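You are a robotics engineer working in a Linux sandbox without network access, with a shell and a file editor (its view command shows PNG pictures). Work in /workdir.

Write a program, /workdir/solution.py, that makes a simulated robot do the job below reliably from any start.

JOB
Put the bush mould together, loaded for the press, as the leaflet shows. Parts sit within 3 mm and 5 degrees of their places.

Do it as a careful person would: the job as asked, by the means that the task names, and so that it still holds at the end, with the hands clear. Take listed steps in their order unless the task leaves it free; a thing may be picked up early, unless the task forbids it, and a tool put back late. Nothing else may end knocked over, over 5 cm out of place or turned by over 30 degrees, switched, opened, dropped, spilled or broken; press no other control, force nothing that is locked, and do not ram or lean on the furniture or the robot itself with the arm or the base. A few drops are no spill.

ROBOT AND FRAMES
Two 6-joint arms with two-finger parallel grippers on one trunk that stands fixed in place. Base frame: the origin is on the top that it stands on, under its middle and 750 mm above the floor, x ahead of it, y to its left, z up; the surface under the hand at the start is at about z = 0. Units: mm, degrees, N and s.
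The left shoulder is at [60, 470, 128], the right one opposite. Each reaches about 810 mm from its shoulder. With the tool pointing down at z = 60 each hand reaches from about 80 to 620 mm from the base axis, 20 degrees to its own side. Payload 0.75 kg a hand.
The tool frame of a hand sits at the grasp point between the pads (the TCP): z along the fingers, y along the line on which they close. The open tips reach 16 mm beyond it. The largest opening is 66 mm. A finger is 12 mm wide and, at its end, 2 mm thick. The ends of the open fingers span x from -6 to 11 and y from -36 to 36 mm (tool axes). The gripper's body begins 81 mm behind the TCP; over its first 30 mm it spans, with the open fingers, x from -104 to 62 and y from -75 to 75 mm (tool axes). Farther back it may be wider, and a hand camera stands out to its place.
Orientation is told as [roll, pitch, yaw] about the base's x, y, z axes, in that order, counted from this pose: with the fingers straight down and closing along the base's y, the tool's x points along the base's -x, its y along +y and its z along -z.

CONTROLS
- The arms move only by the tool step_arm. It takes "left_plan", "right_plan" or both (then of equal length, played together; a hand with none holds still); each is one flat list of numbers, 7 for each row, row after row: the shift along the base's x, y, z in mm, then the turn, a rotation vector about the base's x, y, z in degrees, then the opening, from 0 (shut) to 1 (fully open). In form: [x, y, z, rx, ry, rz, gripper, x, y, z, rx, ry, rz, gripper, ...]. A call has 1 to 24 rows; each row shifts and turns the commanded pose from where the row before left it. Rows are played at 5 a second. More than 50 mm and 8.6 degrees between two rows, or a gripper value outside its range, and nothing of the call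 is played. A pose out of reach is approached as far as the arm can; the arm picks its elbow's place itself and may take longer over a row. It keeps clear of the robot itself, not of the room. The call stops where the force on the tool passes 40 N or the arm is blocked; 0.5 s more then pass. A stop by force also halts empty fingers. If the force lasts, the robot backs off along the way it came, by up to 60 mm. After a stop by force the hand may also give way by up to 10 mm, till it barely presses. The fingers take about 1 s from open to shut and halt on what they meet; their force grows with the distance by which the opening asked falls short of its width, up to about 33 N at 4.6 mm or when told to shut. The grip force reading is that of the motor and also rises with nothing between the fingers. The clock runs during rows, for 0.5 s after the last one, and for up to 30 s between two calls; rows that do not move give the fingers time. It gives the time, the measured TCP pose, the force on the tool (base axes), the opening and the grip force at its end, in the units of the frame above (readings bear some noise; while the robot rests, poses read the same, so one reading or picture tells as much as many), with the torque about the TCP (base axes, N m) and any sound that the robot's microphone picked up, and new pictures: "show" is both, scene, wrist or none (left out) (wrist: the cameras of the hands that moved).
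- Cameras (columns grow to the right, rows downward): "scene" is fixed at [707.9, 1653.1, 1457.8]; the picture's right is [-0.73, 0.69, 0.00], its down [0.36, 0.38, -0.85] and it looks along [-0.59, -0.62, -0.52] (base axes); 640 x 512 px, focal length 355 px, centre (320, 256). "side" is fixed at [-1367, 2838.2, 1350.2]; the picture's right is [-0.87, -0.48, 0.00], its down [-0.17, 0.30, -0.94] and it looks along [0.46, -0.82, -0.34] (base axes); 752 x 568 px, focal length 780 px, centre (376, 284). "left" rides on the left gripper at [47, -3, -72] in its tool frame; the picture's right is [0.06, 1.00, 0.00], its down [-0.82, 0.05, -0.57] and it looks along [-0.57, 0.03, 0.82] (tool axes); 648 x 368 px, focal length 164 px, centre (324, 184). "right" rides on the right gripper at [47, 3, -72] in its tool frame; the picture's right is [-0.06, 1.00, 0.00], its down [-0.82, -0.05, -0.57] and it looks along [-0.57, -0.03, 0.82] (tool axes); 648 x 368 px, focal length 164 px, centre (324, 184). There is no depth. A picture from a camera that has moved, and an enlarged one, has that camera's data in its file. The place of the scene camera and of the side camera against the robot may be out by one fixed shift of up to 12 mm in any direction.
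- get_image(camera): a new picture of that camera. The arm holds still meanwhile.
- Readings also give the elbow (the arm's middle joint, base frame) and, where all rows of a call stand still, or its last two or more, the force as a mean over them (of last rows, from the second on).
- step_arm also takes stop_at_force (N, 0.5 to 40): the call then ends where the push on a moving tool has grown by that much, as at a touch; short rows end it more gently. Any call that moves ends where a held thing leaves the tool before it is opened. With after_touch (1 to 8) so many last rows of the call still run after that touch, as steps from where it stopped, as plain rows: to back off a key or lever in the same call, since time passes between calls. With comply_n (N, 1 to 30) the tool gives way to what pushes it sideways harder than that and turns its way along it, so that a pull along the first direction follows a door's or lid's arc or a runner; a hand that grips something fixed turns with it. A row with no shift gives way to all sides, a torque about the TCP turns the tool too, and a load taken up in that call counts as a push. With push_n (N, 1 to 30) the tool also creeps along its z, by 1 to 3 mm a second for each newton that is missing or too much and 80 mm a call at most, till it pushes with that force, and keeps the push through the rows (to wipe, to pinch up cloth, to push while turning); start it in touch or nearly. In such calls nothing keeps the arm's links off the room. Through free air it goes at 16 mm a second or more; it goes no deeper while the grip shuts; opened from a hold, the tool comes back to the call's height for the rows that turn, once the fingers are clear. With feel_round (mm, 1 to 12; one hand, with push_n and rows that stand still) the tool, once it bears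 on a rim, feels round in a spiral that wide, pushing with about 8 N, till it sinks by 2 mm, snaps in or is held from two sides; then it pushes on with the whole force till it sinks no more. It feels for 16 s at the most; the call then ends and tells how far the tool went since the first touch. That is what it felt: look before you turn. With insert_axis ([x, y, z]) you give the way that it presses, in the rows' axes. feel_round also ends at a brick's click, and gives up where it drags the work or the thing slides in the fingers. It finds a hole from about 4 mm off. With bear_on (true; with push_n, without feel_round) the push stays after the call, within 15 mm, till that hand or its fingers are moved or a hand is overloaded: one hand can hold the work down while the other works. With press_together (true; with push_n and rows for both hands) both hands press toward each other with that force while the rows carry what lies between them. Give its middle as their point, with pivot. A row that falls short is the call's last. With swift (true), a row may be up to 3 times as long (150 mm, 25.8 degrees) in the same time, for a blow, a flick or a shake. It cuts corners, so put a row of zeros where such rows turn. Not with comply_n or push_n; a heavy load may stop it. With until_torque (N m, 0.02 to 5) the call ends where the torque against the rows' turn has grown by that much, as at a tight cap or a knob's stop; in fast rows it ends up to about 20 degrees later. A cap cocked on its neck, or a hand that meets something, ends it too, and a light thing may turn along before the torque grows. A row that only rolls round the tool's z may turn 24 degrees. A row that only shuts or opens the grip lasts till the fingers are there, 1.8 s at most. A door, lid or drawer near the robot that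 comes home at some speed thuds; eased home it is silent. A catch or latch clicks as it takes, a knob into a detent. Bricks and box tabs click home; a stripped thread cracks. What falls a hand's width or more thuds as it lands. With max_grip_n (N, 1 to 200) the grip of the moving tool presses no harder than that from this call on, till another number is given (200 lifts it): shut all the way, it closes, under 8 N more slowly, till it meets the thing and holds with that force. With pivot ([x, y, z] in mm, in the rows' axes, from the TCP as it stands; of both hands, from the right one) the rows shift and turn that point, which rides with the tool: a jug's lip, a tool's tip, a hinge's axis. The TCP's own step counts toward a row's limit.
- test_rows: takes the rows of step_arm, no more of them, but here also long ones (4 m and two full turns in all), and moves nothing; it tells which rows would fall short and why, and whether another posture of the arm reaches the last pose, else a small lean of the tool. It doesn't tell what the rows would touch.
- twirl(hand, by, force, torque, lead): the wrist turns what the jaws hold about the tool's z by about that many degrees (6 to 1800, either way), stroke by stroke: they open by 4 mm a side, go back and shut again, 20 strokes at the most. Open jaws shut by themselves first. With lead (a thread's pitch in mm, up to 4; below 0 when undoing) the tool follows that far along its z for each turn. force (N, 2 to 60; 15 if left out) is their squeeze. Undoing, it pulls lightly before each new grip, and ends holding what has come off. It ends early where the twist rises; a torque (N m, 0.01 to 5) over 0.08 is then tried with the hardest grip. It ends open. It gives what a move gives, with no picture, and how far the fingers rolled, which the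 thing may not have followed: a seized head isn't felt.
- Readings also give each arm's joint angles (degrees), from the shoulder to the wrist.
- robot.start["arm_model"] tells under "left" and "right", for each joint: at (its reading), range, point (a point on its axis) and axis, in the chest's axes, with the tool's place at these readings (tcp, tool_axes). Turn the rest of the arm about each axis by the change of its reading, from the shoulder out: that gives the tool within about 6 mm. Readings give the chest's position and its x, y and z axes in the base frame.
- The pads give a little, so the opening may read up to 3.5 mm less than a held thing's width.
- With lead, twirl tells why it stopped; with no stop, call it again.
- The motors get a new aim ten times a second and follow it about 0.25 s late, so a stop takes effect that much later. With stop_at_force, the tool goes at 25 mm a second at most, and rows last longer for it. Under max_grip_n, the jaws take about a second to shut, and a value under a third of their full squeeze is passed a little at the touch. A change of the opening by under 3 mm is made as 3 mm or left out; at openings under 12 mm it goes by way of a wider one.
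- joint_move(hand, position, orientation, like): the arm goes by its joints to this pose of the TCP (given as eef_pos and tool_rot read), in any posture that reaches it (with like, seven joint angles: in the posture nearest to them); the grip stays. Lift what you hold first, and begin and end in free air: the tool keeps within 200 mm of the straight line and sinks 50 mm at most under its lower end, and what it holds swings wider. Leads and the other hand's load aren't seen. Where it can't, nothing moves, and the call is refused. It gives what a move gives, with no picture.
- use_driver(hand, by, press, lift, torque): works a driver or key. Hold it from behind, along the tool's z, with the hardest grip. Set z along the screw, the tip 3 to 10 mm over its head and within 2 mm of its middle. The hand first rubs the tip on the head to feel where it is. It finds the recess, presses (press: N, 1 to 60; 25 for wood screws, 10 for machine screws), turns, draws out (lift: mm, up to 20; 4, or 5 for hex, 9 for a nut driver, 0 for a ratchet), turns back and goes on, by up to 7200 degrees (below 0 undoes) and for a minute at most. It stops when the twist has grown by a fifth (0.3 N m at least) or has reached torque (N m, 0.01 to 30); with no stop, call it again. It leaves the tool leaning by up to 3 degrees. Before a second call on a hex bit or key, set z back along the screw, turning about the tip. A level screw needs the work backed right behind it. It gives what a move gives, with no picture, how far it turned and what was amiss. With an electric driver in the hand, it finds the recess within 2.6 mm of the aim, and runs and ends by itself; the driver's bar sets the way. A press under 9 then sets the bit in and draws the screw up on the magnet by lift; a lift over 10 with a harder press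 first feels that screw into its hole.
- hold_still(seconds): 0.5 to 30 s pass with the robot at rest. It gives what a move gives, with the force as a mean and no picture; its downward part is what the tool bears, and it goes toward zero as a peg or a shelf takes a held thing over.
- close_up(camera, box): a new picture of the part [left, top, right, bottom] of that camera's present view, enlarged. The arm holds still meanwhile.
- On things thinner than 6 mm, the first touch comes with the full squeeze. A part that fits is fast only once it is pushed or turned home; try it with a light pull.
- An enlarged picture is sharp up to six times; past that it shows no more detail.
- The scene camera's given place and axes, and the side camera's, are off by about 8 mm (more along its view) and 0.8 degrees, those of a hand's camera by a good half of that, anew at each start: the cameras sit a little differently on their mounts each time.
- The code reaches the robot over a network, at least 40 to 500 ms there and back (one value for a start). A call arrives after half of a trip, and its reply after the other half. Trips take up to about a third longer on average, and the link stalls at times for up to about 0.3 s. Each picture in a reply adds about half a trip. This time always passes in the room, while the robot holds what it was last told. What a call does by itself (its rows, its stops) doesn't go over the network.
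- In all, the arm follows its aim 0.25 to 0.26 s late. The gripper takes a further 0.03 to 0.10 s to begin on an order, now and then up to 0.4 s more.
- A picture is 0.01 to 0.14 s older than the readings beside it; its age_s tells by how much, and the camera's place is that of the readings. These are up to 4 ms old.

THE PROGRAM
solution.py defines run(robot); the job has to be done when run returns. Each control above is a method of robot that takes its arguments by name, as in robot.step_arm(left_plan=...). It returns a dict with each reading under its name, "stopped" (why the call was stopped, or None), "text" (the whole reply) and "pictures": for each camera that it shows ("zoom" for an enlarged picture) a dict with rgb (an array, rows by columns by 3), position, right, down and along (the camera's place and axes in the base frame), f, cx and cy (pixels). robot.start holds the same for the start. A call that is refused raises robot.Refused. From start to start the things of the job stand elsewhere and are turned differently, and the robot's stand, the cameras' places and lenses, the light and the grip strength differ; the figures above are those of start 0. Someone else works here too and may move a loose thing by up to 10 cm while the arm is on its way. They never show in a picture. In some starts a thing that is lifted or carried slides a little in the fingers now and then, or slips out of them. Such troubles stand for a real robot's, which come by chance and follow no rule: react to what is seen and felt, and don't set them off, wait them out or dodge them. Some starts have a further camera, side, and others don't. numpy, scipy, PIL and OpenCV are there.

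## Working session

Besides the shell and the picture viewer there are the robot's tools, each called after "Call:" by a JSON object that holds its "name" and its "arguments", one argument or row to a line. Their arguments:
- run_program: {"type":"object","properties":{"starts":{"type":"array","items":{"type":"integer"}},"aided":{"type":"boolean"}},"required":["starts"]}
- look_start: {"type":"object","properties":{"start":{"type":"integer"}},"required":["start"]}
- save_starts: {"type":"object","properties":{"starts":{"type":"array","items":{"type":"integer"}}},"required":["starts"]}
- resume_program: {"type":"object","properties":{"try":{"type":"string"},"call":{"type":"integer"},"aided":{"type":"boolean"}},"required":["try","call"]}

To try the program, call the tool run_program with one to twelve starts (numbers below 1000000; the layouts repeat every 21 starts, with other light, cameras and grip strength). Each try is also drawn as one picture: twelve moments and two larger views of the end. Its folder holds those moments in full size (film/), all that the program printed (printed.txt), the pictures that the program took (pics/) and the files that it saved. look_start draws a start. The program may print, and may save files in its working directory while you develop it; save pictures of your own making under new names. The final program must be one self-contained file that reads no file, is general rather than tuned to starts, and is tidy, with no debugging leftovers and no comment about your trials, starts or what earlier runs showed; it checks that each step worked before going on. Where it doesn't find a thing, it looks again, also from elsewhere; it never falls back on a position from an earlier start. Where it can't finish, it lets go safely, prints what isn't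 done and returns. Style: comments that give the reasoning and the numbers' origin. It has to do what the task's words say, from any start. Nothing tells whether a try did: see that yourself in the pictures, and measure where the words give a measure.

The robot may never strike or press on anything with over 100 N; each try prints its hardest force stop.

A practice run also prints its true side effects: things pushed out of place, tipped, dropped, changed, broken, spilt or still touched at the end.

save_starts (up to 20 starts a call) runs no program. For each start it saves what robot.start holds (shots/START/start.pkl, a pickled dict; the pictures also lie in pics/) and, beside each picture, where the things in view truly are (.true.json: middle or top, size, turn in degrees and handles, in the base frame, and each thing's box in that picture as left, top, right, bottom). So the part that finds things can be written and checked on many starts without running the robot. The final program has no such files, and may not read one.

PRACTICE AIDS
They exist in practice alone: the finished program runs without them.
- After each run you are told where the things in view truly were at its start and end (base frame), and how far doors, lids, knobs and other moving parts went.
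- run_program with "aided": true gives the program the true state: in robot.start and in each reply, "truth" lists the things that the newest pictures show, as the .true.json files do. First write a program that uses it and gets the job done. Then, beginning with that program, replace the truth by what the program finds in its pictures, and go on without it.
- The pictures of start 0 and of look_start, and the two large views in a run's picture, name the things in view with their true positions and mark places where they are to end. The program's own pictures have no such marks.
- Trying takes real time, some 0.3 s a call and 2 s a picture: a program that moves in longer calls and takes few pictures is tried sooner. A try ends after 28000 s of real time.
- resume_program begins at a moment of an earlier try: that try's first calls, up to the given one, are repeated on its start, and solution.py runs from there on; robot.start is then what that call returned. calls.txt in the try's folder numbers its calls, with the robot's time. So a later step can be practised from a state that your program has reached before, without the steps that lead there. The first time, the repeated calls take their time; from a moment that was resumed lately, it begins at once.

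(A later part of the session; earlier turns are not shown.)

```bash
cd /workdir && cat src/50_job.py src/90_run.py
```

```text
# ---------------------------------------------------------------- the job

class Place:
    """Where a part goes, in the base's frame. From `entry` mm above it something guides it."""

    def __init__(self, kind, T, entry):
        self.kind, self.T, self.entry = kind, T, entry
        self.yaws = np.arange(24) * 15 * DEG if kind.is_round else (0, np.pi)


def leaflet_places():
    """The leaflet's steps 2 to 9. Each begins on the right, where fewer parts can easily be brought."""
    top = BASE.height / 2
    guide_tops, core_tops = (top - HOLE_DEPTH + pin.height for pin in (GUIDE_PIN, CORE_PIN))
    cavity_top = top + CAVITY_PLATE.height
    pot_top = cavity_top + POT_PLATE.height
    charge_top = pot_top - POT_DEPTH + CHARGE.height
    # The plunger plate's holes begin 12 mm above the plunger's face.
    steps = [(GUIDE_PIN, GUIDE_X, top - HOLE_DEPTH, top), (CORE_PIN, CORE_X, top - HOLE_DEPTH, top),
             (TUBE, CORE_X, top, core_tops), (CAVITY_PLATE, [0], top, guide_tops),
             (SHELL, CORE_X, top, cavity_top), (POT_PLATE, [0], cavity_top, guide_tops),
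             (CHARGE, CHARGE_X, pot_top - POT_DEPTH, pot_top), (PLUNGER_PLATE, [0], charge_top, guide_tops - 12)]
    return [Place(kind, flat(x, 0, foot + kind.height / 2), mouth - foot) for kind, xs, foot, mouth in steps for x in xs]


def is_plate(kind):
    return kind.length > 100


def room_to_open(kind):
    """An opening that leaves 5 mm on either side of a part."""
    return min(MAX_OPENING, kind.width + 10)


def upended(T, up):
    """A round part's pose with that end called its top which points along `up`."""
    return T if T[:3, 2] @ up > 0 else T @ pose(np.diag([1.0, -1, -1]))


def grasp(body, yaw, lean):
    """The tool pose that takes a body by its top, and the body's pose in that tool frame."""
    kind, T = body.kind, body.T
    corner = 6 * abs(np.sin(lean))      # a leaning fingertip's corner is that much below its middle
    if tilt_of(T) < 45 * DEG:
        T = upended(T, UP)
        R, depth = T[:3, :3] @ attitude(yaw, lean), kind.bite / 2 - corner
    else:
        R, depth = attitude(np.arctan2(T[1, 2], T[0, 2]) + yaw, lean), min(5, kind.width / 2 - 2 - corner)
        T = upended(T, -R[:, 2] * (1, 1, 0))
    tip = apply(T, (kind.height - kind.bite) / 2 * UP) + R[:, 2] * depth / np.cos(lean)
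    tool = pose(R, tip - R @ TIP)
    return tool, Body(kind, inverse(tool) @ T)


class Option:
    """A way to do something, and how easy it is for the arm (see Job.ease)."""

    def __init__(self, ease=-np.inf, **what):
        self.ease = ease
        self.__dict__.update(what)

    def __bool__(self):
        return bool(self.ease > -np.inf)


def easiest(options):
    return max(options, key=lambda option: option.ease, default=Option())


HOVER = 16.0        # a held part's height over its entry while the camera looks
EASY_ENOUGH = 20.0  # of 21.3: no need to look for a better way


class Job(Bench):
    def __init__(self, robot):
        super().__init__(robot)
        self.to_do = leaflet_places()
        self.stock_known = False

    # -- planning

    def ease(self, arm, tool, kind, rise, bodies):
        """Points for working at a pose and `rise` mm above it: up to 12 for clearance, 4.5 for
        slack in the joints and 4.8 for a bent elbow, which places the tool more precisely."""
        q = arm.solve(tool)
        high = None if q is None else arm.solve(shifted(tool, rise * UP), q)
        if high is None:
            return -np.inf
        hand = hand_solids(tool, room_to_open(kind))
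        bottom = lowest(hand)
        # What is lower than the fingertips can't be met on the way down.
        obstacles = Obstacles([solid for solid in solids_of(bodies) if highest([solid]) > bottom - 0.5])
        clear = min(obstacles.clearance(hand), lowest(hand[2:]))
        if clear < 2.5:
            return -np.inf
        return (min(clear, 12) + 0.3 * min(arm.slack(q), arm.slack(high), 15)
                + 0.08 * min(min(q[2], high[2]) / DEG, 60) - (0.02 * abs(q[3]) + 0.004 * abs(q[5])) / DEG)

    def release_height(self, tool, rim):
        """How far above its place a part is let go, so that the fingertips stay above the rim."""
        return max(0.0, rim + 0.8 - lowest(finger_solids(tool, 0)))

    def support(self):
        """The uppermost plate of the mould, in the base's frame."""
        return [body for body in self.mould if is_plate(body.kind)][-1]

    def plan_seat(self, arm, held, place):
        """How to turn a held part for its place."""
        target = self.base @ place.T
        rim = (self.base @ self.support().T)[2, 3] + self.support().kind.height / 2
        # What the part goes over ends up between the fingers with it.
        bodies = [body for body in self.bodies() if is_plate(body.kind) or norm((body.T - target)[:2, 3]) > 5]
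        options = []
        for yaw in place.yaws:
            seat = place.T @ flat(0, 0, 0, yaw)
            tool = self.base @ seat @ inverse(held.T)
            height = self.release_height(tool, rim)
            if height < place.entry - 3:
                ease = self.ease(arm, shifted(tool, height * UP), held.kind, place.entry + HOVER + 8 - height, bodies)
                options.append(Option(ease, seat=seat, height=height))
        return easiest(options)

    def plan_spot(self, arm, held, spots):
        """How to stand a held part on one of some free spots."""
        kind, options = held.kind, []
        for spot, yaw in itertools.product(spots, np.arange(12) * 30 * DEG):
            T = flat(*spot, 0, yaw) @ kind.rest
            if Obstacles(solids_of(self.bodies())).clearance(solids_of([Body(kind, T)])) > 20:
                options.append(Option(self.ease(arm, T @ inverse(held.T), kind, 50, self.bodies()), T=T))
        return easiest(options)

    def free_spots(self, kind):
        """Places with room round them, those first that are within easy reach of both arms."""
        obstacles = Obstacles(solids_of(self.bodies()))
        disc = post((0, 1, kind.width / 2 + 10), (0, 60, kind.width / 2 + 25))
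        spots = [(x, y) for x in range(130, 440, 25) for y in range(-400, 301, 25)
                 if obstacles.clearance([(disc, flat(x, y))]) > 15]
        return sorted(spots, key=lambda spot: abs(spot[1]) + 0.5 * abs(spot[0] - 170))

    def plan_pick(self, body, onward):
        """The arm and grasp for a body; `onward(arm, held)` plans what follows with it."""
        kind, options = body.kind, []
        others = [other for other in self.bodies() if other is not body]
        upright = tilt_of(body.T) < 45 * DEG
        yaws = np.arange(24) * 15 * DEG if upright and kind.is_round else (0, np.pi)
        # A lying part has to turn by a right angle: half of it before the grasp, half after.
        for lean in (0, 10, 20, -12, 30, -24) if upright else (45, -45, 40, -40, 50):
            for arm in self.arms:
                picks = []
                for yaw in yaws:
                    tool, held = grasp(body, yaw, lean * DEG)
                    ease = self.ease(arm, tool, kind, kind.bite + 45, others)
                    picks.append(Option(ease, arm=arm, body=body, yaw=yaw, lean=lean * DEG, held=held))
                for pick in picks if not upright else [easiest(picks)]:
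                    if pick:
                        pick.then = onward(arm, pick.held)
                        pick.ease = (pick.ease + pick.then.ease - 0.1 * abs(lean)) / 2
                        options.append(pick)
            if easiest(options).ease > EASY_ENOUGH - 0.1 * abs(lean) - 1:
                break
        return easiest(options)

    def plan(self, place):
        """The part to fetch for a place: straight there, or else by way of a free spot."""
        def seat(arm, held):
            return self.plan_seat(arm, held, place)

        parts = [body for body in self.loose if body.kind is place.kind]
        if not parts:
            raise Trouble("no %s is in sight" % place.kind.name)
        direct = easiest(self.plan_pick(body, seat) for body in parts)
        if direct.ease > 12:
            return direct
        for spot in self.free_spots(place.kind)[:12:2]:
            relay = easiest(self.plan_pick(body, lambda arm, held: self.plan_spot(arm, held, [spot])) for body in parts)
            if relay.ease > direct.ease and self.plan_pick(Body(place.kind, relay.then.T), seat).ease > max(direct.ease, 12):
                return relay
        if not direct:
            raise Trouble("neither arm can bring a %s to its place" % place.kind.name)
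        return direct

    # -- picking

    def look_at(self, arm, body):
        """Measure a loose part from close by. It may have been moved since the survey."""
        kind, others = body.kind, [other for other in self.bodies() if other is not body]
        view = arm.picture(apply(body.T, body.shape.corners()), 18)
        spread = np.r_[0.7 * DEG, 0.7 * DEG, 10 * DEG, 10, 10, 2.5]
        starts = [shifted(body.T, (x, y, 0)) for x, y in ((0, 0), (4, 0), (-4, 0), (0, 4), (0, -4))]
        match = best(fit(body.shape, T, [view], spread, 2.5, 0.3, others, body.T) for T in starts)
        if match.merit() < FOUND or not has_colour(kind, match.T, [view], others):
            self.stock_known = False
            raise Trouble("the %s isn't where it was" % kind.name)
        body.T = match.T

    def pick(self, plan):
        arm, body, kind = plan.arm, plan.body, plan.body.kind
        arm.grip = room_to_open(kind)
        self.travel(arm, shifted(grasp(body, plan.yaw, plan.lean)[0], (kind.bite + 25) * UP))
        self.look_at(arm, body)
        tool = grasp(body, plan.yaw, plan.lean)[0]
        over = highest(solids_of([body])) + 3 - lowest(finger_solids(tool, 0))
        arm.approach(shifted(tool, over * UP), [TIP], 1.5)
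        arm.slide(tool, free=False)
        for _ in range(3):
            miss = apply(arm.tool(), TIP) - apply(tool, TIP)
            if abs(miss @ tool[:3, 1]) < 1.0 and norm(miss[:2]) < 2 and abs(miss[2]) < 1.3:
                break
            if norm(miss) > 7:
                self.stock_known = False
                raise Trouble("the fingers met something on their way down to the %s" % kind.name)
            arm.slide(tool)
        arm.set_grip(0, rest=2, max_grip_n=15 if kind is CHARGE else 200)
        self.loose.remove(body)
        # The pads centre the part between them.
        T = inverse(arm.tool()) @ (upended(body.T, -tool[:3, 2]) if kind.is_round else body.T)
        arm.hold(Body(kind, shifted(T, -apply(T, (kind.height - kind.bite) / 2 * UP) * (0, 1, 0))))
        self.check_hold(arm)

    def check_hold(self, arm):
        """The opening reads up to 3.5 mm less than a held thing's width."""
        kind = arm.held.kind
        if not -5.5 < arm.opening - kind.width < 2:
            arm.hold(None)
            arm.grip = max(arm.opening + 6, room_to_open(kind))
            self.stock_known = False
            raise Trouble("the fingers stand %.1f mm apart, so they don't hold the %s" % (arm.opening, kind.name))

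    def look_in_hand(self, arm, view, others):
        """Measure how the held part sits. The pads leave it free to slide and turn along them."""
        held, axes = arm.held, np.kron(np.eye(2), view.tool[:3, :3])
        T = view.tool @ held.T
        spread = axes @ np.diag(np.r_[1.5 * DEG, 8 * DEG, 1.5 * DEG, 5, 0.8, 5] ** 2) @ axes.T
        match = best(fit(held.shape, T, [view], spread, reach, 0.2, others) for reach in (1, 2.5))
        if match.merit() < 0.7:
            starts = [nudge(T, np.r_[angle * DEG * view.tool[:3, 1], 0, 0, -drop])
                      for drop in (0, 4, 8, 13) for angle in (0, 7, -7, 15, -15)]
            match = best([match] + [fit(held.shape, start, [view], spread, 2.5, 0.2, others) for start in starts])
        if match.merit() < 0.4:
            raise Trouble("the %s doesn't show between the fingers as it should" % held.kind.name)
        held.T = inverse(view.tool) @ match.T

    # -- placing

    def look_at_mould(self, view, base, others, spread):
        """The base's pose as this picture has it, with all that is built on it."""
        mould = Assembly(self.mould)
        match = best(fit(mould, base, [view], spread, reach, 0.4, others) for reach in (1.5, 4))
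        if match.merit() < 0.45:
            self.stock_known = False
            raise Trouble("the mould isn't where it was")
        return match.T

    def aim(self, arm, place):
        """Hover over a place and see the held part and the mould in one picture, so that what
        the arm is off by drops out. Returns the plan and the base's pose as seen."""
        kind = place.kind
        for _ in range(3):
            plan = self.plan_seat(arm, arm.held, place)
            if not plan:
                raise Trouble("the %s can't reach its place as it sits in the hand" % kind.name)
            hover = shifted(self.base @ plan.seat @ inverse(arm.held.T), (place.entry + HOVER) * UP)
            if is_plate(kind):
                # A plate would hide the mould, so it hovers beside it.
                sides = [shifted(hover, side * self.base[:3, 1] + 10 * UP) for side in (80, -80)]
                hover = max(sides, key=lambda T: self.ease(arm, T, kind, 10, self.bodies()))
            self.travel(arm, hover)
            self.check_hold(arm)
            before = arm.held.T
            around = apply(self.base @ place.T, cuboid((-45, 45), (-30, 30), (0, 12)).corners)
            view = arm.picture(None if is_plate(kind) else np.vstack([around, apply(arm.tool() @ before, kind.shape.corners())]), 4)
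            self.look_in_hand(arm, view, [])
            load = [Body(kind, view.tool @ arm.held.T)]
            base = self.look_at_mould(view, self.base, load, np.r_[1.5 * DEG, 1.5 * DEG, 3 * DEG, 6, 6, 4])
            if norm((base - self.base)[:2, 3]) > 4:
                self.base = level(base)
            if not is_plate(kind):
                # The plate that takes the part has a play of its own on the guide pins.
                support = self.support()
                others = load + [body for body in self.built(base) if body.kind is not support.kind]
                spread = np.r_[[0.3 * DEG] * 3, 0.8, 0.8, 0.5]
                base = fit(support.shape, base @ support.T, [view], spread, 1.2, 0.2, others).T @ inverse(support.T)
            if norm(gap(arm.held.T, before)[:3]) < 6 * DEG:
                return plan, base
        raise Trouble("the %s keeps turning in the fingers" % kind.name)

    def lower(self, arm, goal):
        """Down along the tool's own line to the height of `goal`; tells how far short it stays.

        The soft joints push with about 1 N for each mm that the command lies beyond.
        """
        def short():
            return arm.tool()[2, 3] - goal[2, 3]

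        line = arm.tool()
        for extra in (0, 2, 7):
            arm.slide(shifted(line, (goal[2, 3] - line[2, 3] - extra) * UP), free=False)
            if short() < 1.5:
                break
        return short()

    def let_go(self, arm):
        kind = arm.held.kind
        arm.hold(None)
        arm.set_grip(room_to_open(kind), rest=2)
        arm.slide(shifted(arm.tool(), (kind.bite + 14) * UP), free=False)

    def insert(self, arm, place):
        """Put the held part in its place; returns the base's pose as this arm saw it."""
        kind = place.kind
        for _ in range(4):
            plan, base = self.aim(arm, place)
            seated = base @ plan.seat @ inverse(arm.held.T)

            def above(height):
                return shifted(seated, height * base[:3, 2])

            if is_plate(kind):
                arm.slide(above(place.entry + HOVER + 6), 16)
            leading = [(x, 0, -kind.height / 2) for x in (GUIDE_X if is_plate(kind) else [0])]
            arm.approach(above(place.entry + 3), apply(arm.held.T, leading), 0.8 if is_plate(kind) else 0.55)
            self.check_hold(arm)
            engaged = max(place.entry - 5, plan.height)
            if self.lower(arm, above(engaged)) > place.entry - engaged - 1.5:
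                print("The %s stopped at the mouth of its place." % kind.name)
                arm.slide(shifted(arm.tool(), HOVER * UP), free=False)
                continue
            if engaged > plan.height + 1:
                self.lower(arm, above(plan.height))
            self.check_hold(arm)
            self.let_go(arm)
            return base, plan.seat
        raise Trouble("the %s doesn't go in" % kind.name)

    def verify(self, arm, place, base, seat):
        """Measure the part against the mould. If it sits well it joins it; else it is loose again."""
        kind = place.kind
        around = apply(base @ seat, cuboid((-45, 45), (-45, 45), (0, kind.height / 2)).corners)
        view = arm.picture(None if is_plate(kind) else around, 4)
        base = self.look_at_mould(view, base, [Body(kind, base @ seat)], np.r_[[0.5 * DEG] * 3, 1.5, 1.5, 1.5])
        play = 3.0 if kind is CHARGE else 0.8
        spread = np.r_[3 * DEG, 3 * DEG, play * DEG, play, play, 8]
        heights = np.arange(0, place.entry + 3, 5.0)
        match = best(fit(kind.shape, shifted(base @ seat, h * UP), [view], spread, 2.0, 0.25, self.built(base)) for h in heights)
        off = gap(inverse(base) @ match.T, seat)
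        if match.merit() < 0.35:
            self.stock_known = False
            raise Trouble("the %s doesn't show in its place" % kind.name)
        if norm(off[3:]) > 2.4 or norm(off[:2] if kind.is_round else off[:3]) > 4 * DEG:
            self.loose.append(Body(kind, self.base @ inverse(base) @ match.T))
            raise Trouble("the %s sits %.1f mm and %.1f degrees off its place" % (kind.name, norm(off[3:]), norm(off[:3]) / DEG))
        self.mould.append(Body(kind, seat))

    def stand(self, arm, plan):
        """Stand the held part on the top, as `plan_spot` planned it."""
        kind = arm.held.kind
        self.travel(arm, shifted(plan.T @ inverse(arm.held.T), 30 * UP))
        self.check_hold(arm)
        self.look_in_hand(arm, arm.picture(apply(arm.tool() @ arm.held.T, kind.shape.corners()), 15), [])
        tool = plan.T @ inverse(arm.held.T)
        arm.approach(shifted(tool, 6 * UP), [TIP], 3)
        self.lower(arm, shifted(tool, -2.5 * UP))
        self.loose.append(Body(kind, flat(*(arm.tool() @ arm.held.T)[:2, 3], 0, yaw_of(plan.T)) @ kind.rest))
        self.let_go(arm)

    def empty_hand(self, arm):
        """Stand what a hand holds on a free spot, or else lay it down there as it hangs."""
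        self.check_hold(arm)
        spots = sorted(self.free_spots(arm.held.kind), key=lambda spot: norm(spot - arm.tool()[:2, 3]))
        for spot in spots[:30:3]:
            plan = self.plan_spot(arm, arm.held, [spot])
            if plan.ease > 12:
                return self.stand(arm, plan)
        for spot in spots:
            tool = pose(arm.tool()[:3, :3], (*spot, 0))
            tool = shifted(tool, -lowest(hand_solids(tool, arm.opening, arm.held)) * UP)
            if self.ease(arm, tool, arm.held.kind, 50, self.bodies()) > 0:
                self.travel(arm, shifted(tool, 30 * UP))
                self.lower(arm, tool)
                self.stock_known = False
                return self.let_go(arm)
        raise Trouble("there is no spot to put down the %s" % arm.held.kind.name)

    # -- the whole

    def fill(self, place):
        """One try at a place."""
        for arm in self.arms:
            if arm.held:
                self.empty_hand(arm)
        if not self.stock_known or not any(body.kind is place.kind for body in self.loose):
            self.take_stock([later.kind for later in self.to_do])
            self.stock_known = True
        for _ in range(3):
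            plan = self.plan(place)
            self.pick(plan)
            if hasattr(plan.then, "seat"):
                return self.verify(plan.arm, place, *self.insert(plan.arm, place))
            self.stand(plan.arm, plan.then)
        raise Trouble("the %s doesn't get any nearer to its place" % place.kind.name)

    def assemble(self):
        self.calibrate()
        while self.to_do:
            self.persist(self.fill, 8, self.to_do[0])
            self.to_do.pop(0)

    def persist(self, action, tries, *arguments):
        for left in reversed(range(tries)):
            try:
                return action(*arguments)
            except (Trouble, self.robot.Refused) as trouble:
                if not left:
                    raise Trouble(trouble)
                print("Trying again: %s." % trouble)

    def withdraw(self, arm):
        if arm.held:
            self.empty_hand(arm)
        self.park(arm)


def run(robot):
    job = Job(robot)
    try:
        job.assemble()
        print("The mould is together and loaded.")
    except Trouble as trouble:
        print("Stopping, as %s. Not in the mould: %s." % (trouble, ", ".join(place.kind.name for place in job.to_do)))
    for arm in job.arms:
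        try:
            job.persist(job.withdraw, 3, arm)
        except Trouble as trouble:
            print("The %s hand isn't clear: %s." % (arm.name, trouble))
```

```bash
cd /workdir && for f in dev/rec.py dev/trace.py dev/tail_job.py dev/offline.py dev/replay.py dev/calls.py dev/t6.py dev/t5.py tools/mont.py tools/lay.py; do echo "#### $f"; cat $f; done
```

```text
#### dev/rec.py

# ================================================================ dev only
import pickle, time, traceback, os
np.set_printoptions(precision=2, suppress=True, linewidth=200)
class Recorder:
    """logs every call; pictures are kept as png bytes"""
    def __init__(s, robot):
        s._r = robot; s.start = robot.start; s.Refused = robot.Refused; s.log = []; s.truth = robot.start.get('truth'); s.tag = ''
        s.f = open('log.pkl', 'wb'); pickle.dump(s.pack(robot.start), s.f)
    def pack(s, r):
        r = dict(r)
        if r.get('pictures'):
            r['pictures'] = {k: dict(v, rgb=cv2.imencode('.png', np.asarray(v['rgb']))[1]) for k, v in r['pictures'].items()}
        return r
    def __getattr__(s, name):
        def call(**kw):
            r = getattr(s._r, name)(**kw)
            s.last = r; s.log.append(name)
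            if r.get('truth') is not None: s.truth = r['truth']
            pickle.dump((name, kw, s.pack(r), s.tag), s.f); s.f.flush()
            return r
        return call
#### dev/trace.py
# tracing: wraps Job methods, prints what they measured, saves annotated pictures
TR = dict(n=0, dir='ann', t0=time.time(), robot=None, fits=[])
def _say(*a): print('[%4d %4.0fs]' % (len(TR['robot'].log) if hasattr(TR['robot'], 'f') else TR['robot'].i, time.time() - TR['t0']), *a, flush=True)
def _fmt(g): return '%s deg %s mm' % ((g[:3] / DEG).round(1), g[3:].round(1))
_fit = fit
def fit(shape, T, views, spread, reach=2.0, slop=0.25, others=(), prior=None):
    m = _fit(shape, T, views, spread, reach, slop, others, prior)
    if len(views) == 1: TR['fits'].append((shape, m, views[0], others, reach))
    return m
def _flush(name):
    fits, TR['fits'] = TR['fits'], []
    views = list(dict.fromkeys(f[2] for f in fits)); out = []
    for v in views:
        im = v.rgb.copy()
        for shape in dict.fromkeys(f[0] for f in fits if f[2] is v):
            _, m, _, others, _ = max((f for f in fits if f[0] is shape and f[2] is v), key=lambda f: f[1].merit())
            out.append('%.2f/%d' % (m.merit(), m.count))
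            P, uv, n = v.samples(shape, m.T, others)
            if len(P):
                off, st = v.edge_peaks(uv, n, 4); w = (st * np.exp(-.5 * (off / max(1, .25 * v.scale(m.T[:3, 3]))) ** 2)).max(1)
                for p, k in zip(uv, w): cv2.circle(im, (int(round(p[0])), int(round(p[1]))), 1, (0, 255, 0) if k > .4 else (255, 0, 0), -1)
        im = im[::-1, ::-1].copy(); cv2.putText(im, '%03d %s' % (TR['n'], name), (4, 16), 0, .5, (255, 0, 255), 1, cv2.LINE_AA)
        os.makedirs(TR['dir'], exist_ok=True); cv2.imwrite('%s/%03d_%s.jpg' % (TR['dir'], TR['n'], name.replace(' ', '_')), im[..., ::-1], [1, 92]); TR['n'] += 1
    return '#%d merits %s' % (TR['n'] - 1, ' '.join(out))
def _wrap(cls, name, after=None, before=None):
    f = getattr(cls, name)
    def g(self, *a, **k):
        ctx = before(self, *a) if before else None
        try: r = f(self, *a, **k)
        except Trouble as e:
            _say('  !', name, e, _flush(name + ' FAIL') if TR['fits'] else ''); raise
        if after: after(self, r, ctx, *a)
        return r
    setattr(cls, name, g)
def _cal(s, r, c): TR['fits'] = []; _say('calibrated', s.base[:2, 3].round(1), round(yaw_of(s.base) / DEG, 1), [(a.errors / np.r_[[DEG]*9, 1, 1, 1, [DEG]*3, 1, 1, 1]).round(1).tolist() for a in s.arms])
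_wrap(Bench, 'calibrate', _cal)
def _id(s, r, c, *a): TR['fits'] = []; _say('stock: missing', [k.name for k in r], s.base[:2, 3].round(1), [(b.kind.name, b.T[:3, 3].round().astype(int).tolist()) + (('lying',) if tilt_of(b.T) > .5 else ()) for b in s.scenery + s.loose])
_wrap(Bench, 'identify', _id)
_wrap(Job, 'plan', lambda s, p, c, pl: _say('PLAN', pl.kind.name, pl.T[0, 3], p.arm.name, 'from', p.body.T[:2, 3].round(), 'ease %.1f/%.1f lean %d' % (p.ease, p.then.ease, round(p.lean / DEG)), '' if hasattr(p.then, 'seat') else 'RELAY'))
_wrap(Job, 'look_at', lambda s, r, c, arm, b: _say('  look', _fmt(gap(b.T, c)), _flush('look ' + b.kind.name)), lambda s, arm, b: b.T)
_wrap(Job, 'pick', lambda s, r, c, p: _say('  picked: opening %.1f' % p.arm.opening, 'off', _fmt(gap(p.arm.held.T, grasp(p.body, p.yaw, p.lean)[1].T))))
_wrap(Job, 'look_in_hand', lambda s, r, c, arm, *a: _say('  in hand', _fmt(gap(arm.held.T, c))), lambda s, arm, *a: arm.held.T)
_wrap(Job, 'aim', lambda s, r, c, arm, pl: _say('  aim: base', _fmt(gap(r[1], s.base)), _flush('aim ' + pl.kind.name), (arm.q / DEG).round()))
_wrap(Arm, 'approach', lambda s, r, c, T, *a: _say('  approach off %.2f' % r, _fmt(gap(s.tool(), T))))
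_wrap(Job, 'lower', lambda s, r, c, arm, T: _say('  lower: short %.1f' % r, _fmt(gap(arm.tool(), T)), 'F', arm.force))
def _ver(s, r, c, arm, pl, base, seat):
    fits = TR['fits']; b = best(f[1] for f in fits if isinstance(f[0], Assembly)); m = best(f[1] for f in fits if f[0] is pl.kind.shape)
    _say('  OK', pl.kind.name, _fmt(gap(inverse(b.T) @ m.T, seat)), 'base', _fmt(gap(b.T, base)), _flush('verify ' + pl.kind.name))
_wrap(Job, 'verify', _ver)
_wrap(Job, 'stand', lambda s, r, c, *a: _say('  stood', _flush('stand')))
_wrap(Bench, 'travel')
#### dev/tail_job.py
_run = run
def run(robot):
    robot = TR['robot'] = Recorder(robot); TR['t0'] = time.time()
    try: _run(robot)
    except Exception: traceback.print_exc(); print(traceback.format_exc())
    _say('end')
#### dev/offline.py
# load the sources as one module for offline work
import glob,pickle,sys,time,os
_src=''.join(open(f).read() for f in sorted(glob.glob('/workdir/src/[0-8]*.py')))
exec(compile(_src,'/workdir/dev/_all.py','exec'))
open('/workdir/dev/_all.py','w').write(_src)
np.set_printoptions(precision=2,suppress=True,linewidth=200)
class FakeRobot:
    def __init__(s,start): s.start=start
def tile(ims,cols):
    ims=list(ims)
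    while len(ims)%cols: ims.append(np.zeros_like(ims[0]))
    return np.vstack([np.hstack(ims[i:i+cols]) for i in range(0,len(ims),cols)])
def show(ims,cols=3,name='/tmp/v.png'): cv2.imwrite(name,tile(ims,cols)[...,::-1])
def draw(view,shape,T,others=(),im=None,col=None):
    im=view.rgb.copy() if im is None else im
    P,uv,n=view.samples(shape,T,others)
    if len(P)==0: return im
    off,st=view.edge_peaks(uv,n,3);w=(st*np.exp(-.5*off**2)).max(1)
    for p,k in zip(uv,w):
        if 0<=p[0]<647 and 0<=p[1]<367: cv2.circle(im,(int(round(p[0])),int(round(p[1]))),1,col or ((0,255,0) if k>.4 else (255,0,0)),-1)
    return im
def label(im,t): cv2.putText(im,t,(4,16),0,.5,(255,0,255),1,cv2.LINE_AA);return im
def unpack(r):
    if r.get('pictures'):
        r['pictures']={k:dict(v,rgb=cv2.imdecode(v['rgb'],1)) for k,v in r['pictures'].items()}
    return r
def load(run,pics=True):
    f=open(glob.glob(f'/workdir/runs/{run}*/log.pkl')[0] if '/' not in run else run,'rb');start=unpack(pickle.load(f));log=[]
    while True:
        try: n,kw,r,tag=pickle.load(f)
        except Exception: break
        log.append((n,kw,unpack(r) if pics else r,tag))
    return start,log
class Replay:
    class Refused(Exception): pass
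    def __init__(s,run): s.start,s.log=load(run);s.i=0
    def __getattr__(s,name):
        def call(**kw):
            n,k,r,tag=s.log[s.i]
            if n!=name: raise RuntimeError(f'replay diverged at {s.i}: {name} vs {n}')
            s.i+=1;s.last=r;return r
        return call
def views_of(run,errors=None):
    """all views of a log: list of (index, tag, view); arms calibrated from the untagged pictures"""
    start,log=load(run);rb=FakeRobot(start);arms={n:Arm(rb,n) for n in('left','right')};V=[]
    for i,(n,kw,r,tag) in enumerate(log):
        if 'left_eef_pos' in r:
            for a in arms.values():
                if a.name+'_plan' in kw or kw.get('hand')==a.name: a.read(r)
        elif n in('close_up','get_image'):
            v=View(arms[kw['camera']],list(r['pictures'].values())[0]);v.truth=r.get('truth');V.append((i,tag,v))
    cache=f'/workdir/dev/cal_{run}.pkl'
    if not os.path.exists(cache):
        B=None;S=[];F=[]
        for i,tag,v in V:
            if tag: break
            v.update()
            if v.f<170: 
                m=best(fit(BASE.shape,T,[v],ROUGH,6) for T in candidates(BASE.shape,BASE.rest,np.pi,[v],*BENCH,4));guess=m.T
                if B is None and m.merit()>.55: B=flat(*m.T[:2,3],12,yaw_of(m.T))
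                continue
            if v.free.mean()<.75 and abs(v.centre[0]-324)<30 and v.centre[1]>100 and v.centre[1]<270:
                sh=fingertips_shape(v.opening)
                m=best(fit(sh,v.tool@pose(p=d),[v],np.r_[[0.5*DEG]*3,5,5,5],3,.2,None,v.tool) for d in itertools.product((-4,0,4),(-4,0,4),(-4,4)))
                if m.score>.72: F.append(sighting(v,m));continue
            m=best(fit(BASE.shape,T,[v],ROUGH,k) for T in candidates(BASE.shape,BASE.rest,np.pi,[v],B[:2,3]-30,B[:2,3]+30,2)+[B] for k in(2,5))
            if m.merit()>.6:
                m.T=m.T if m.T[:3,0]@B[:3,0]>0 else m.T@flat(0,0,0,np.pi)
                S.append(sighting(v,m));B=calibrate(list(arms.values()),S,F,B)
        B=calibrate(list(arms.values()),S,F,B);print(run,len(S),len(F))
        pickle.dump((B,[a.errors for a in arms.values()]),open(cache,'wb'))
    B,E=pickle.load(open(cache,'rb'))
    for a,e in zip(arms.values(),E): a.set_errors(e)
    for _,_,v in V: v.update()
    return start,log,arms,B,V
#### dev/replay.py
# python3 dev/replay.py RUN : re-runs the run's own program on its log (same sources needed)
from offline import *
import traceback
exec(open('/workdir/dev/trace.py').read())
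if __name__=='__main__':
    r=TR['robot']=Replay(sys.argv[1]);TR['dir']='/tmp/ann';Job(r).assemble()
#### dev/calls.py
from offline import *
start,log=load(sys.argv[1],False);a,b=int(sys.argv[2]),int(sys.argv[3]);last={}
for i,(n,kw,r,tag) in enumerate(log[:b]):
    h='left' if 'left_plan' in kw or kw.get('hand')=='left' else 'right'
    if n in('step_arm','joint_move'):
        p=np.array(r[h+'_eef_pos']);q=np.array(r[h+'_joint angles'])[JOINTS]
        if i>=a:
            rows=np.reshape(kw.get(h+'_plan',[0]*7),(-1,7))
            print(i+1,h[0],'rows',len(rows),'cmd',rows[:,:3].sum(0).round(1),'went',(p-last[h][0]).round(1),'dq',(q-last[h][1]).round(1),'F',r[h+'_contact_force'],'open',r[h+'_opening'],r['stopped'] or '')
        last[h]=p,q
    elif i>=a: print(i+1,n)
#### dev/t6.py
# offline planning check on truth layouts
from offline import *
import json
K={k.name:k for k in(BASE,GUIDE_PIN,CORE_PIN,TUBE,SHELL,CAVITY_PLATE,POT_PLATE,PLUNGER_PLATE,CHARGE,BLOCK,LEAFLET)}
def job_of(run):
    start,log,arms,B,V=views_of(run);j=Job(FakeRobot(start));j.arms=list(arms.values())
    j.base,sc,lo=pickle.load(open(f'/workdir/dev/stock_{run}.pkl','rb'));j.scenery=[Body(K[n],T) for n,T in sc];j.loose=[Body(K[n],T) for n,T in lo];j.floor=32
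    return j
if __name__=='__main__':
  for run in sys.argv[1:]:
    j=job_of(run);print(run)
    for pl in j.to_do:
        t0=time.time()
        for _ in range(3):
            try: p=j.plan(pl)
            except Trouble as e: print('  !!',e);break
            j.loose.remove(p.body);direct=hasattr(p.then,'seat')
            tool=grasp(p.body,p.yaw,p.lean)[0];t2=(j.base@p.then.seat if direct else p.then.T)@inverse(p.held.T)
            print('  %-14s %-5s ease %.1f (then %.1f) lean %3d'%(pl.kind.name,p.arm.name,p.ease,p.then.ease,p.lean/DEG),p.body.T[:2,3].round(),'h %.1f'%p.then.height if direct else 'RELAY',(p.arm.solve(tool)/DEG).round(),(p.arm.solve(t2)/DEG).round(),'%.1fs'%(time.time()-t0))
            if direct: j.mould.append(Body(pl.kind,p.then.seat));break
            j.loose.append(Body(pl.kind,p.then.T))
#### dev/t5.py
from offline import *
from t3 import truths
W=[GUIDE_PIN]*2+[CORE_PIN]*3+[TUBE]*3+[CAVITY_PLATE]+[SHELL]*3+[POT_PLATE]+[CHARGE]*2+[PLUNGER_PLATE]
for run in sys.argv[1:]:
    start,log,arms,B,V=views_of(run);tr=truths(start,log);tb=[t for t in tr if t['name']=='mould base'][0]
    dy=wrap(yaw_of(B)-tb['yaw']*DEG,np.pi);toT=flat(*tb['centre'][:2])@flat(0,0,0,-dy)@flat(*-B[:2,3])
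    vs=[v for i,tag,v in V if tag=='survey'];b=Bench(FakeRobot(start));b.arms=list(arms.values());b.base=B;t0=time.time()
    miss=b.identify(vs,W);print(run,'missing',[k.name for k in miss],'%.1f s'%(time.time()-t0))
    o=[]
    for x in b.scenery+b.loose:
        p=apply(toT,x.T[:3,3]);near=min(tr,key=lambda t:norm(p[:2]-t['centre'][:2]));d=norm(p[:2]-near['centre'][:2])
        o.append('%s %.1f'%(x.kind.name,d) if near['name']==x.kind.name and d<8 else '!! %s %s tilt %d'%(x.kind.name,p.round(),tilt_of(x.T)/DEG))
    print('  ',', '.join(o))
    pickle.dump((b.base,[(x.kind.name,x.T) for x in b.scenery],[(x.kind.name,x.T) for x in b.loose]),open(f'/workdir/dev/stock_{run}.pkl','wb'))
#### tools/mont.py
import sys
from PIL import Image, ImageDraw
# usage: mont.py out cols [rot] files...
out=sys.argv[1]; cols=int(sys.argv[2]); fs=sys.argv[3:]
rot=False; sc=1.0
while fs[0].startswith('-'):
    if fs[0]=='-r': rot=True
    elif fs[0].startswith('-s'): sc=float(fs[0][2:])
    fs=fs[1:]
ims=[Image.open(f).convert('RGB') for f in fs]
if rot: ims=[i.rotate(180) for i in ims]
if sc!=1: ims=[i.resize((int(i.width*sc),int(i.height*sc)),Image.LANCZOS) for i in ims]
w=max(i.width for i in ims);h=max(i.height for i in ims)
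rows=(len(ims)+cols-1)//cols
W=Image.new('RGB',(w*cols,h*rows))
for k,(i,f) in enumerate(zip(ims,fs)):
    W.paste(i,((k%cols)*w,(k//cols)*h))
    ImageDraw.Draw(W).text(((k%cols)*w+3,(k//cols)*h+3),'/'.join(f.split('/')[-3:]),fill=(255,0,255))
W.save(out)
#### tools/lay.py
import json,glob,pickle,numpy as np,cv2
col={'mould base':(90,90,90),'guide pin':(255,0,0),'core pin':(255,0,255),'inner tube':(0,180,220),'outer shell':(0,0,0),'cavity plate':(0,160,0),'pot plate':(200,120,0),'plunger plate':(0,0,255),'rubber charge':(60,60,120)}
tiles=[]
for s in range(20):
    th={}
    for f in glob.glob(f'shots/{s}/pics/*.true.json'):
        for t in json.load(open(f))['things']: th[(t['name'],tuple(t['centre']))]=t
    im=np.full((340,480,3),255,np.uint8)
    P=lambda x,y:(int(240-y*0.42),int(310-x*0.42))
    for t in th.values():
        c=t['centre'];sz=t['size'];a=np.radians(t['yaw'])
        k=col.get(t['name'],(180,180,180))
        if sz[0]==sz[1]: cv2.circle(im,P(*c[:2]),max(2,int(sz[0]*.21)),k,-1)
        else:
            pts=[P(c[0]+i*sz[0]/2*np.cos(a)-j*sz[1]/2*np.sin(a),c[1]+i*sz[0]/2*np.sin(a)+j*sz[1]/2*np.cos(a)) for i,j in((1,1),(1,-1),(-1,-1),(-1,1))]
            cv2.polylines(im,[np.array(pts)],True,k,2)
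    d=pickle.load(open(f'shots/{s}/start.pkl','rb'))
    for h in('left','right'):
        p=d['arm_model'][h]['point'][0]
        cv2.circle(im,P(p[0],p[1]),20,(150,150,150),1)
        cv2.drawMarker(im,P(*d[h+'_eef_pos'][:2]),(0,0,0))
    cv2.drawMarker(im,P(0,0),(0,0,255))
    cv2.putText(im,str(s)+' n=%d'%len(th),(5,20),0,.6,(0,0,0),1); cv2.rectangle(im,(0,0),(479,339),(0,0,0))
    tiles.append(im)
    print(s,d['left_eef_pos'],d['left_tool_rot'],d['right_eef_pos'],d['right_tool_rot'],d['chest position'],d['arm_model']['left']['point'][0],[ (k,v['f']) for k,v in d['pictures'].items()], d['pictures']['scene']['position'])
cv2.imwrite('/tmp/v.png',np.vstack([np.hstack(tiles[i*4:i*4+4]) for i in range(5)]))
```

```bash
cd /workdir && ls runs/011_start0 pics start0 start0/pics shots/0 shots/0/pics && cat runs/011_start0/printed.txt | cut -c1-260 | head -90; cat shots/0/pics/*scene.true.json | head -c 2500
```

```text
pics:

runs/011_start0:
ann
calls.txt
film
film.png
log.pkl
pics
printed.txt
solution.py

shots/0:
pics
start.pkl

shots/0/pics:
000_left.json
000_left.png
000_left.true.json
000_right.json
000_right.png
000_right.true.json
000_scene.json
000_scene.png
000_scene.true.json
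000_side.json
000_side.png
000_side.true.json

start0:
pics

start0/pics:
000_left.json
000_left.png
000_right.json
000_right.png
000_scene.json
000_scene.png
000_side.json
000_side.png
[  41   87s] calibrated [264.8 -49.3] -80.7 [[1.1, 0.0, -0.0, -1.7, -1.1, 0.7, 0.0, 0.1, -0.6, 3.6, -2.0, 1.5, -0.0, 0.1, -0.1, -1.3, 1.3, -0.1], [-1.7, 0.1, -0.5, 3.8, 3.3, -0.5, -0.6, 0.0, 0.1, -1.3, -5.6, -2.2, 0.5, 0.3, -0.1, 1.3, -1.3, -0.5]]
[  66  134s] stock: missing [] [264.3 -49.2] [('pin block', [400, -16, 10]), ('leaflet', [505, -39, 0]), ('leaflet', [503, 667, 0]), ('cavity plate', [132, -78, 13]), ('pot plate', [331, -286, 10]), ('plunger plate', [433, -370, 11]), ('rubber charge', [354, 2
[  66  135s] PLAN guide pin 86.0 right from [ 392. -120.] ease 21.2/21.2 lean 0 
[  69  151s]   look [-0.   0.1 -0. ] deg [ 0.6  0.3 -0.6] mm #0 merits 0.71/105
[  71  153s]   approach off 1.16 [ 0.   0.  -0.3] deg [-0.1  1.1  1. ] mm
[  76  159s]   picked: opening 15.0 off [-0. -0. -0.] deg [0.4 0.  2. ] mm
[  78  164s]   in hand [ 0.  -0.1 -0. ] deg [-0.1 -0.1 -0.2] mm
[  78  164s]   aim: base [ 0.5 -0.5 -0.2] deg [ 0.9  0.8 -0.5] mm #1 merits 0.69/106 0.66/107 0.67/107 [59. 11. 96. -5. 70.  4.]
[  84  173s]   approach off 0.77 [ 0.  -0.   0.1] deg [-0.3  0.7 -1.2] mm
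[  85  174s]   lower: short 1.2 [-0.2 -0.1  0.2] deg [-0.4 -0.1  1.2] mm F [1.8 0.6 1.8]
[  88  178s]   lower: short -1.4 [ 0.3 -0.4  0.1] deg [-0.2 -0.1 -1.4] mm F [ 0.8  1.7 12.6]
[  91  182s]   OK guide pin [-0.3 -0.4  0. ] deg [ 0.1  0.2 -1.3] mm base [-0.1  0.   0. ] deg [0.4 0.1 0.1] mm #2 merits 0.70/130 0.64/103
[  91  182s] PLAN guide pin -86.0 left from [409.  87.] ease 20.9/21.3 lean 0 
[  94  188s]   look [ 0.2 -0.   0. ] deg [ 0.3  0.3 -0.4] mm #3 merits 0.66/103
[  96  191s]   approach off 1.41 [0.1 0.2 0.2] deg [ 0.3  1.4 -0.1] mm
[  98  194s]   picked: opening 15.0 off [-0.  -0.3 -0.2] deg [ 0.4  0.  -2.2] mm
[ 100  200s]   in hand [0.1 0.6 0. ] deg [ 0.1  0.1 -0.5] mm
[ 100  200s]   aim: base [ 0.2 -0.2 -0.2] deg [ 0.4 -0.8  0.2] mm #4 merits 0.65/106 0.71/136 0.71/136 [65. 26. 74.  2. 81.  0.]
[ 106  210s]   approach off 1.49 [ 0.  -0.  -0.1] deg [1.4 0.1 0.4] mm
[ 107  211s]   lower: short -2.1 [0.1 0.2 0.3] deg [ 0.1  0.3 -2.1] mm F [-0.3 -1.   1.2]
[ 108  212s]   lower: short -1.2 [-0.1  0.1  0.4] deg [-0.4  0.8 -1.2] mm F [ 1.6 -1.1  0.7]
[ 111  216s]   ! verify the guide pin sits 2.6 mm and 0.4 degrees off its place #5 merits 0.76/203 0.64/101
Trying again: the guide pin sits 2.6 mm and 0.4 degrees off its place.
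[ 111  217s] PLAN guide pin -86.0 left from [250.  36.] ease 21.3/21.3 lean 0 
[ 113  220s]   look [ 0.4 -0.   0.1] deg [ 0.3 -0.4  0.4] mm #6 merits 0.67/103
[ 117  225s]   approach off 0.40 [-0.1 -0.1 -0.1] deg [-0.4 -0.1  1.9] mm
[ 121  229s]   picked: opening 15.0 off [-0.   0.1  0.1] deg [-0.1  0.   0.7] mm
[ 123  234s]   in hand [ 0.4  0.2 -0. ] deg [-0.4 -0.1 -0.1] mm
[ 123  234s]   aim: base [ 0.1 -0.2 -0.2] deg [ 0.4 -0.7  0.3] mm #7 merits 0.69/106 0.71/141 0.70/141 [65. 25. 75.  2. 81.  0.]
[ 129  242s]   approach off 1.37 [0.  0.1 0. ] deg [-1.   0.7 -2.7] mm
[ 131  244s]   lower: short 0.5 [0.  0.1 0. ] deg [-0.1  0.1  0.5] mm F [ 0.5 -1.1  1.4]
[ 133  247s]   lower: short 0.2 [ 0.1  0.1 -0. ] deg [ 0.1 -0.3  0.2] mm F [-0.6  1.3  1.1]
[ 136  251s]   ! verify the guide pin sits 3.1 mm and 0.3 degrees off its place #8 merits 0.75/201 0.67/101
Trying again: the guide pin sits 3.1 mm and 0.3 degrees off its place.
[ 136  251s] PLAN guide pin -86.0 left from [250.  36.] ease 21.3/21.3 lean 0 
[ 138  254s]   look [ 0.3 -0.2 -0.3] deg [ 0.2 -0.5  0.1] mm #9 merits 0.69/101
[ 140  256s]   approach off 0.90 [ 0.  -0.2  0. ] deg [ 0.  -0.9 -0.2] mm
[ 142  258s]   picked: opening 15.0 off [-0.3  0.1 -0. ] deg [-0.7  0.2  0.3] mm
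[ 144  262s]   in hand [-0.2 -0.7 -0. ] deg [-0.8  0.2 -0.3] mm
[ 144  262s]   aim: base [ 0.1 -0.2 -0.2] deg [ 0.4 -0.6  0.5] mm #10 merits 0.68/104 0.72/142 0.72/142 [65. 25. 75.  2. 81.  1.]
[ 146  266s]   approach off 0.19 [ 0.3  0.2 -0. ] deg [ 0.2 -0.2 -0.7] mm
[ 147  267s]   lower: short -0.0 [ 0.3  0.1 -0.1] deg [-0.1 -0.1 -0. ] mm F [ 0.1 -0.8  1.8]
[ 148  268s]   lower: short 0.2 [ 0.3  0.1 -0.1] deg [-0.2  0.2  0.2] mm F [ 1.4 -1.1  1.4]
[ 151  272s]   ! verify the guide pin sits 2.6 mm and 0.3 degrees off its place #11 merits 0.77/194 0.66/101
Trying again: the guide pin sits 2.6 mm and 0.3 degrees off its place.
[ 151  273s] PLAN guide pin -86.0 left from [250.  36.] ease 21.3/21.3 lean 0 
[ 153  276s]   look [ 0.2 -0.2 -0.2] deg [ 0.7 -0.5  0.4] mm #12 merits 0.68/103
[ 156  279s]   approach off 1.27 [-0.5 -0.4 -0. ] deg [ 0.7 -0.8  2.6] mm
[ 160  283s]   picked: opening 15.0 off [ 0.   0.1 -0. ] deg [ 0.1 -0.   0.1] mm
[ 162  288s]   in hand [ 0.5 -0.4  0. ] deg [-0.3 -0.1  0.1] mm
[ 162  288s]   aim: base [ 0.2 -0.3 -0.2] deg [ 0.4 -0.7  0.4] mm #13 merits 0.67/108 0.71/141 0.71/142 [65. 25. 74.  2. 82.  0.]
[ 165  292s]   approach off 0.10 [0.1 0.  0.1] deg [-0.  -0.1 -1. ] mm
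[ 167  295s]   lower: short -0.5 [ 0.1 -0.  -0. ] deg [-0.5  0.  -0.5] mm F [-0.7 -1.3  0.9]
[ 169  298s]   lower: short -1.1 [ 0.1 -0.1 -0.1] deg [-0.6  0.7 -1.1] mm F [ 2.  -3.1  1. ]
[ 172  301s]   ! verify the guide pin sits 3.2 mm and 0.5 degrees off its place #14 merits 0.77/200 0.66/101
Trying again: the guide pin sits 3.2 mm and 0.5 degrees off its place.
[ 172  302s] PLAN guide pin -86.0 left from [250.  36.] ease 21.3/21.3 lean 0 
[ 174  304s]   look [ 0.4 -0.3 -0.8] deg [ 0.3 -0.5  0.8] mm #15 merits 0.68/101
[ 176  307s]   approach off 1.15 [0.4 0.  0.2] deg [-0.5 -1.1 -0.2] mm
[ 178  309s]   picked: opening 15.0 off [-0.2  0.   0.1] deg [-1.1  0.1  0.1] mm
[ 180  314s]   in hand [-0.  -0.5 -0. ] deg [-0.5  0.2  0.1] mm
[ 180  314s]   aim: base [ 0.1 -0.1 -0.2] deg [ 0.5 -0.5  0.3] mm #16 merits 0.68/104 0.73/137 0.73/137 [65. 24. 76.  2. 80. -0.]
[ 186  322s]   approach off 2.07 [ 0.3  0.3 -0.1] deg [-1.7 -0.6 -2.8] mm
[ 187  323s]   lower: short 0.8 [-0.   0.2  0.2] deg [-0.   0.1  0.8] mm F [ 1.3 -1.5  1.3]
[ 188  325s]   lower: short 0.3 [-0.3  0.1  0. ] deg [-0.2  0.3  0.3] mm F [ 0.8 -1.5  0.9]
[ 191  329s]   ! verify the guide pin sits 2.5 mm and 0.2 degrees off its place #17 merits 0.77/199 0.68/101
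Trying again: the guide pin sits 2.5 mm and 0.2 degrees off its place.
[ 191  329s] PLAN guide pin -86.0 left from [250.  36.] ease 21.3/21.3 lean 0 
[ 193  332s]   look [ 0.2 -0.1 -0.1] deg [ 0.6 -0.3  0.1] mm #18 merits 0.68/101
[ 195  334s]   approach off 0.23 [-0.1 -0.1  0.2] deg [-0.1  0.3 -1.4] mm
[ 200  339s]   picked: opening 15.0 off [ 0.2 -0.1  0.2] deg [-0.5 -0.1 -0.4] mm
[ 202  344s]   in hand [0.5 0.  0. ] deg [-0.4 -0.1  0.1] mm
[ 202  344s]   aim: base [ 0.1 -0.2 -0.2] deg [ 0.4 -0.6  0.3] mm #19 merits 0.66/107 0.72/142 0.72/142 [65. 25. 75.  2. 81.  0.]
[ 205  348s]   approach off 0.48 [-0.1  0.1 -0.1] deg [ 0.4  0.5 -1.1] mm
[ 206  350s]   lower: short -0.4 [-0.1  0.1 -0.1] deg [ 0.1  0.8 -0.4] mm F [ 1.5 -0.8  1.6]
[ 207  351s]   lower: short 0.2 [-0.1  0.2 -0.2] deg [0.  0.4 0.2] mm F [-0.4 -0.2  1. ]
[ 210  354s]   OK guide pin [-0.2 -0.2  0. ] deg [-0.3  0.2 -2.3] mm base [ 0. -0. -0.] deg [-0.2 -0.1 -0.4] mm #20 merits 0.77/188 0.66/103
[ 210  355s] PLAN core pin 47.0 right from [ 134. -222.] ease 19.1/17.1 lean 0 
[ 213  362s]   look [-0.1 -0.1  0.1] deg [ 0.9  0.6 -0.5] mm #21 merits 0.75/152
[ 215  364s]   approach off 0.14 [-0.  -0.1 -0.1] deg [-0.1 -0.1  0.3] mm
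[ 217  367s]   picked: opening 10.6 off [ 0.2  0.  -0.1] deg [ 0.5 -0.  -0.3] mm
[ 220  375s]   in hand [-0.2  0.1  0. ] deg [ 0.1 -0.1 -0.4] mm
[ 220  376s]   ! aim the mould isn't where it was #22 merits 0.63/100 0.37/172
Trying again: the mould isn't where it was.
[ 223  386s]   in hand [-0.  -0.2 -0. ] deg [ 0.1  0.  -0.2] mm
[ 225  390s]   approach off 0.30 [-0.3  0.3  0.2] deg [-0.2 -0.   0.2] mm
[ 228  394s]   lower: short 2.2 [ 1.1 -0.9  0.2] deg [3.5 3.6 2.2] mm F [-0.9 -0.9 21.2]
[ 230  396s]   stood #23 merits 0.69/100
[ 255  442s] stock: missing [] [264.6 -49. ] [('pin block', [401, -17, 10]), ('leaflet', [504, -40, 1]), ('cavity plate', [132, -78, 13]), ('pot plate', [331, -285, 10]), ('plunger plate', [433, -370, 10]), ('rubber charge', [355, 251, 6]), ('rubber charge', [
[ 255  443s] PLAN core pin 47.0 right from [ 465. -135.] ease 20.4/20.5 lean 10 
{"time_s": 0.0, "things": [{"name": "mould base", "centre": [268.0, -50.0, 12.0], "size": [220.0, 90.0, 24.0], "yaw": -80.0, "tilt": 0, "foot_top_z": [0.0, 24.0], "box": [156, 313, 192, 340]}, {"name": "guide pin", "centre": [410.0, 88.0, 50.0], "size": [16.0, 16.0, 87.0], "yaw": -94.0, "tilt": 0, "foot_top_z": [6.0, 93.0], "box": [154, 340, 160, 352]}, {"name": "guide pin", "centre": [396.0, -119.0, 50.0], "size": [16.0, 16.0, 87.0], "yaw": -94.0, "tilt": 0, "foot_top_z": [6.0, 93.0], "box": [142, 319, 148, 331]}, {"name": "core pin", "centre": [470.0, -133.0, 20.0], "size": [12.0, 12.0, 40.0], "yaw": -92.0, "tilt": 0, "foot_top_z": [0.0, 41.0]}, {"name": "inner tube", "centre": [340.0, 299.0, 12.0], "size": [19.0, 19.0, 24.0], "yaw": -71.0, "tilt": 0, "foot_top_z": [0.0, 24.0]}, {"name": "outer shell", "centre": [485.0, 271.0, 12.0], "size": [36.0, 36.0, 24.0], "yaw": -179.0, "tilt": 0, "foot_top_z": [0.0, 24.0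], "box": [154, 376, 163, 385]}, {"name": "inner tube", "centre": [297.0, 267.0, 12.0], "size": [19.0, 19.0, 24.0], "yaw": -11.0, "tilt": 0, "foot_top_z": [0.0, 24.0]}, {"name": "outer shell", "centre": [276.0, 205.0, 12.0], "size": [36.0, 36.0, 24.0], "yaw": 104.0, "tilt": 0, "foot_top_z": [0.0, 24.0], "box": [189, 347, 197, 355]}, {"name": "core pin", "centre": [139.0, -224.0, 20.0], "size": [12.0, 12.0, 40.0], "yaw": 111.0, "tilt": 0, "foot_top_z": [0.0, 41.0]}, {"name": "inner tube", "centre": [245.0, 309.0, 12.0], "size": [19.0, 19.0, 24.0], "yaw": 106.0, "tilt": 0, "foot_top_z": [0.0, 24.0]}, {"name": "outer shell", "centre": [151.0, 333.0, 12.0], "size": [36.0, 36.0, 24.0], "yaw": 77.0, "tilt": 0, "foot_top_z": [0.0, 24.0], "box": [222, 349, 230, 357]}, {"name": "cavity plate", "centre": [136.0, -80.0, 12.0], "size": [204.0, 56.0, 24.0], "yaw": -77.0, "tilt": 0, "foot_top_z": [0.0, 24.0], "box": [178, 303, 208, 324]}, {"name": "pot plate", "centre": [337.0, -285.0, 10.0], "size": [204.0, 56.0, 20.0], "yaw": -90.0, "tilt": 0, "foot_top_z": [0.0, 20.0], "box": [136, 303, 158, 324]}, {"name": "rubber charge", "centre": [354.0, 251.0, 6.0], "size": [52.0, 29.0, 12.0], "yaw": 177.0, "tilt": 0, "foot_top_z": [0.0, 12.0], "box": [177, 360, 189, 369]}, {"name": "rubber charge", "centre": [366.0, 162.0, 6.0], "size": [52.0, 29.0, 12.0], "yaw": -98.0, "tilt": 0, "foot_top_z": [0.0, 12.0], "box": [169, 352, 177, 361]}, {"name": "plunger plate", "centre": [439.0, -367.0, 11.0], "size": [204.0, 56.0, 22.0], "yaw": 101.0, "tilt": 0, "foot_top_z": [0.0, 22
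```

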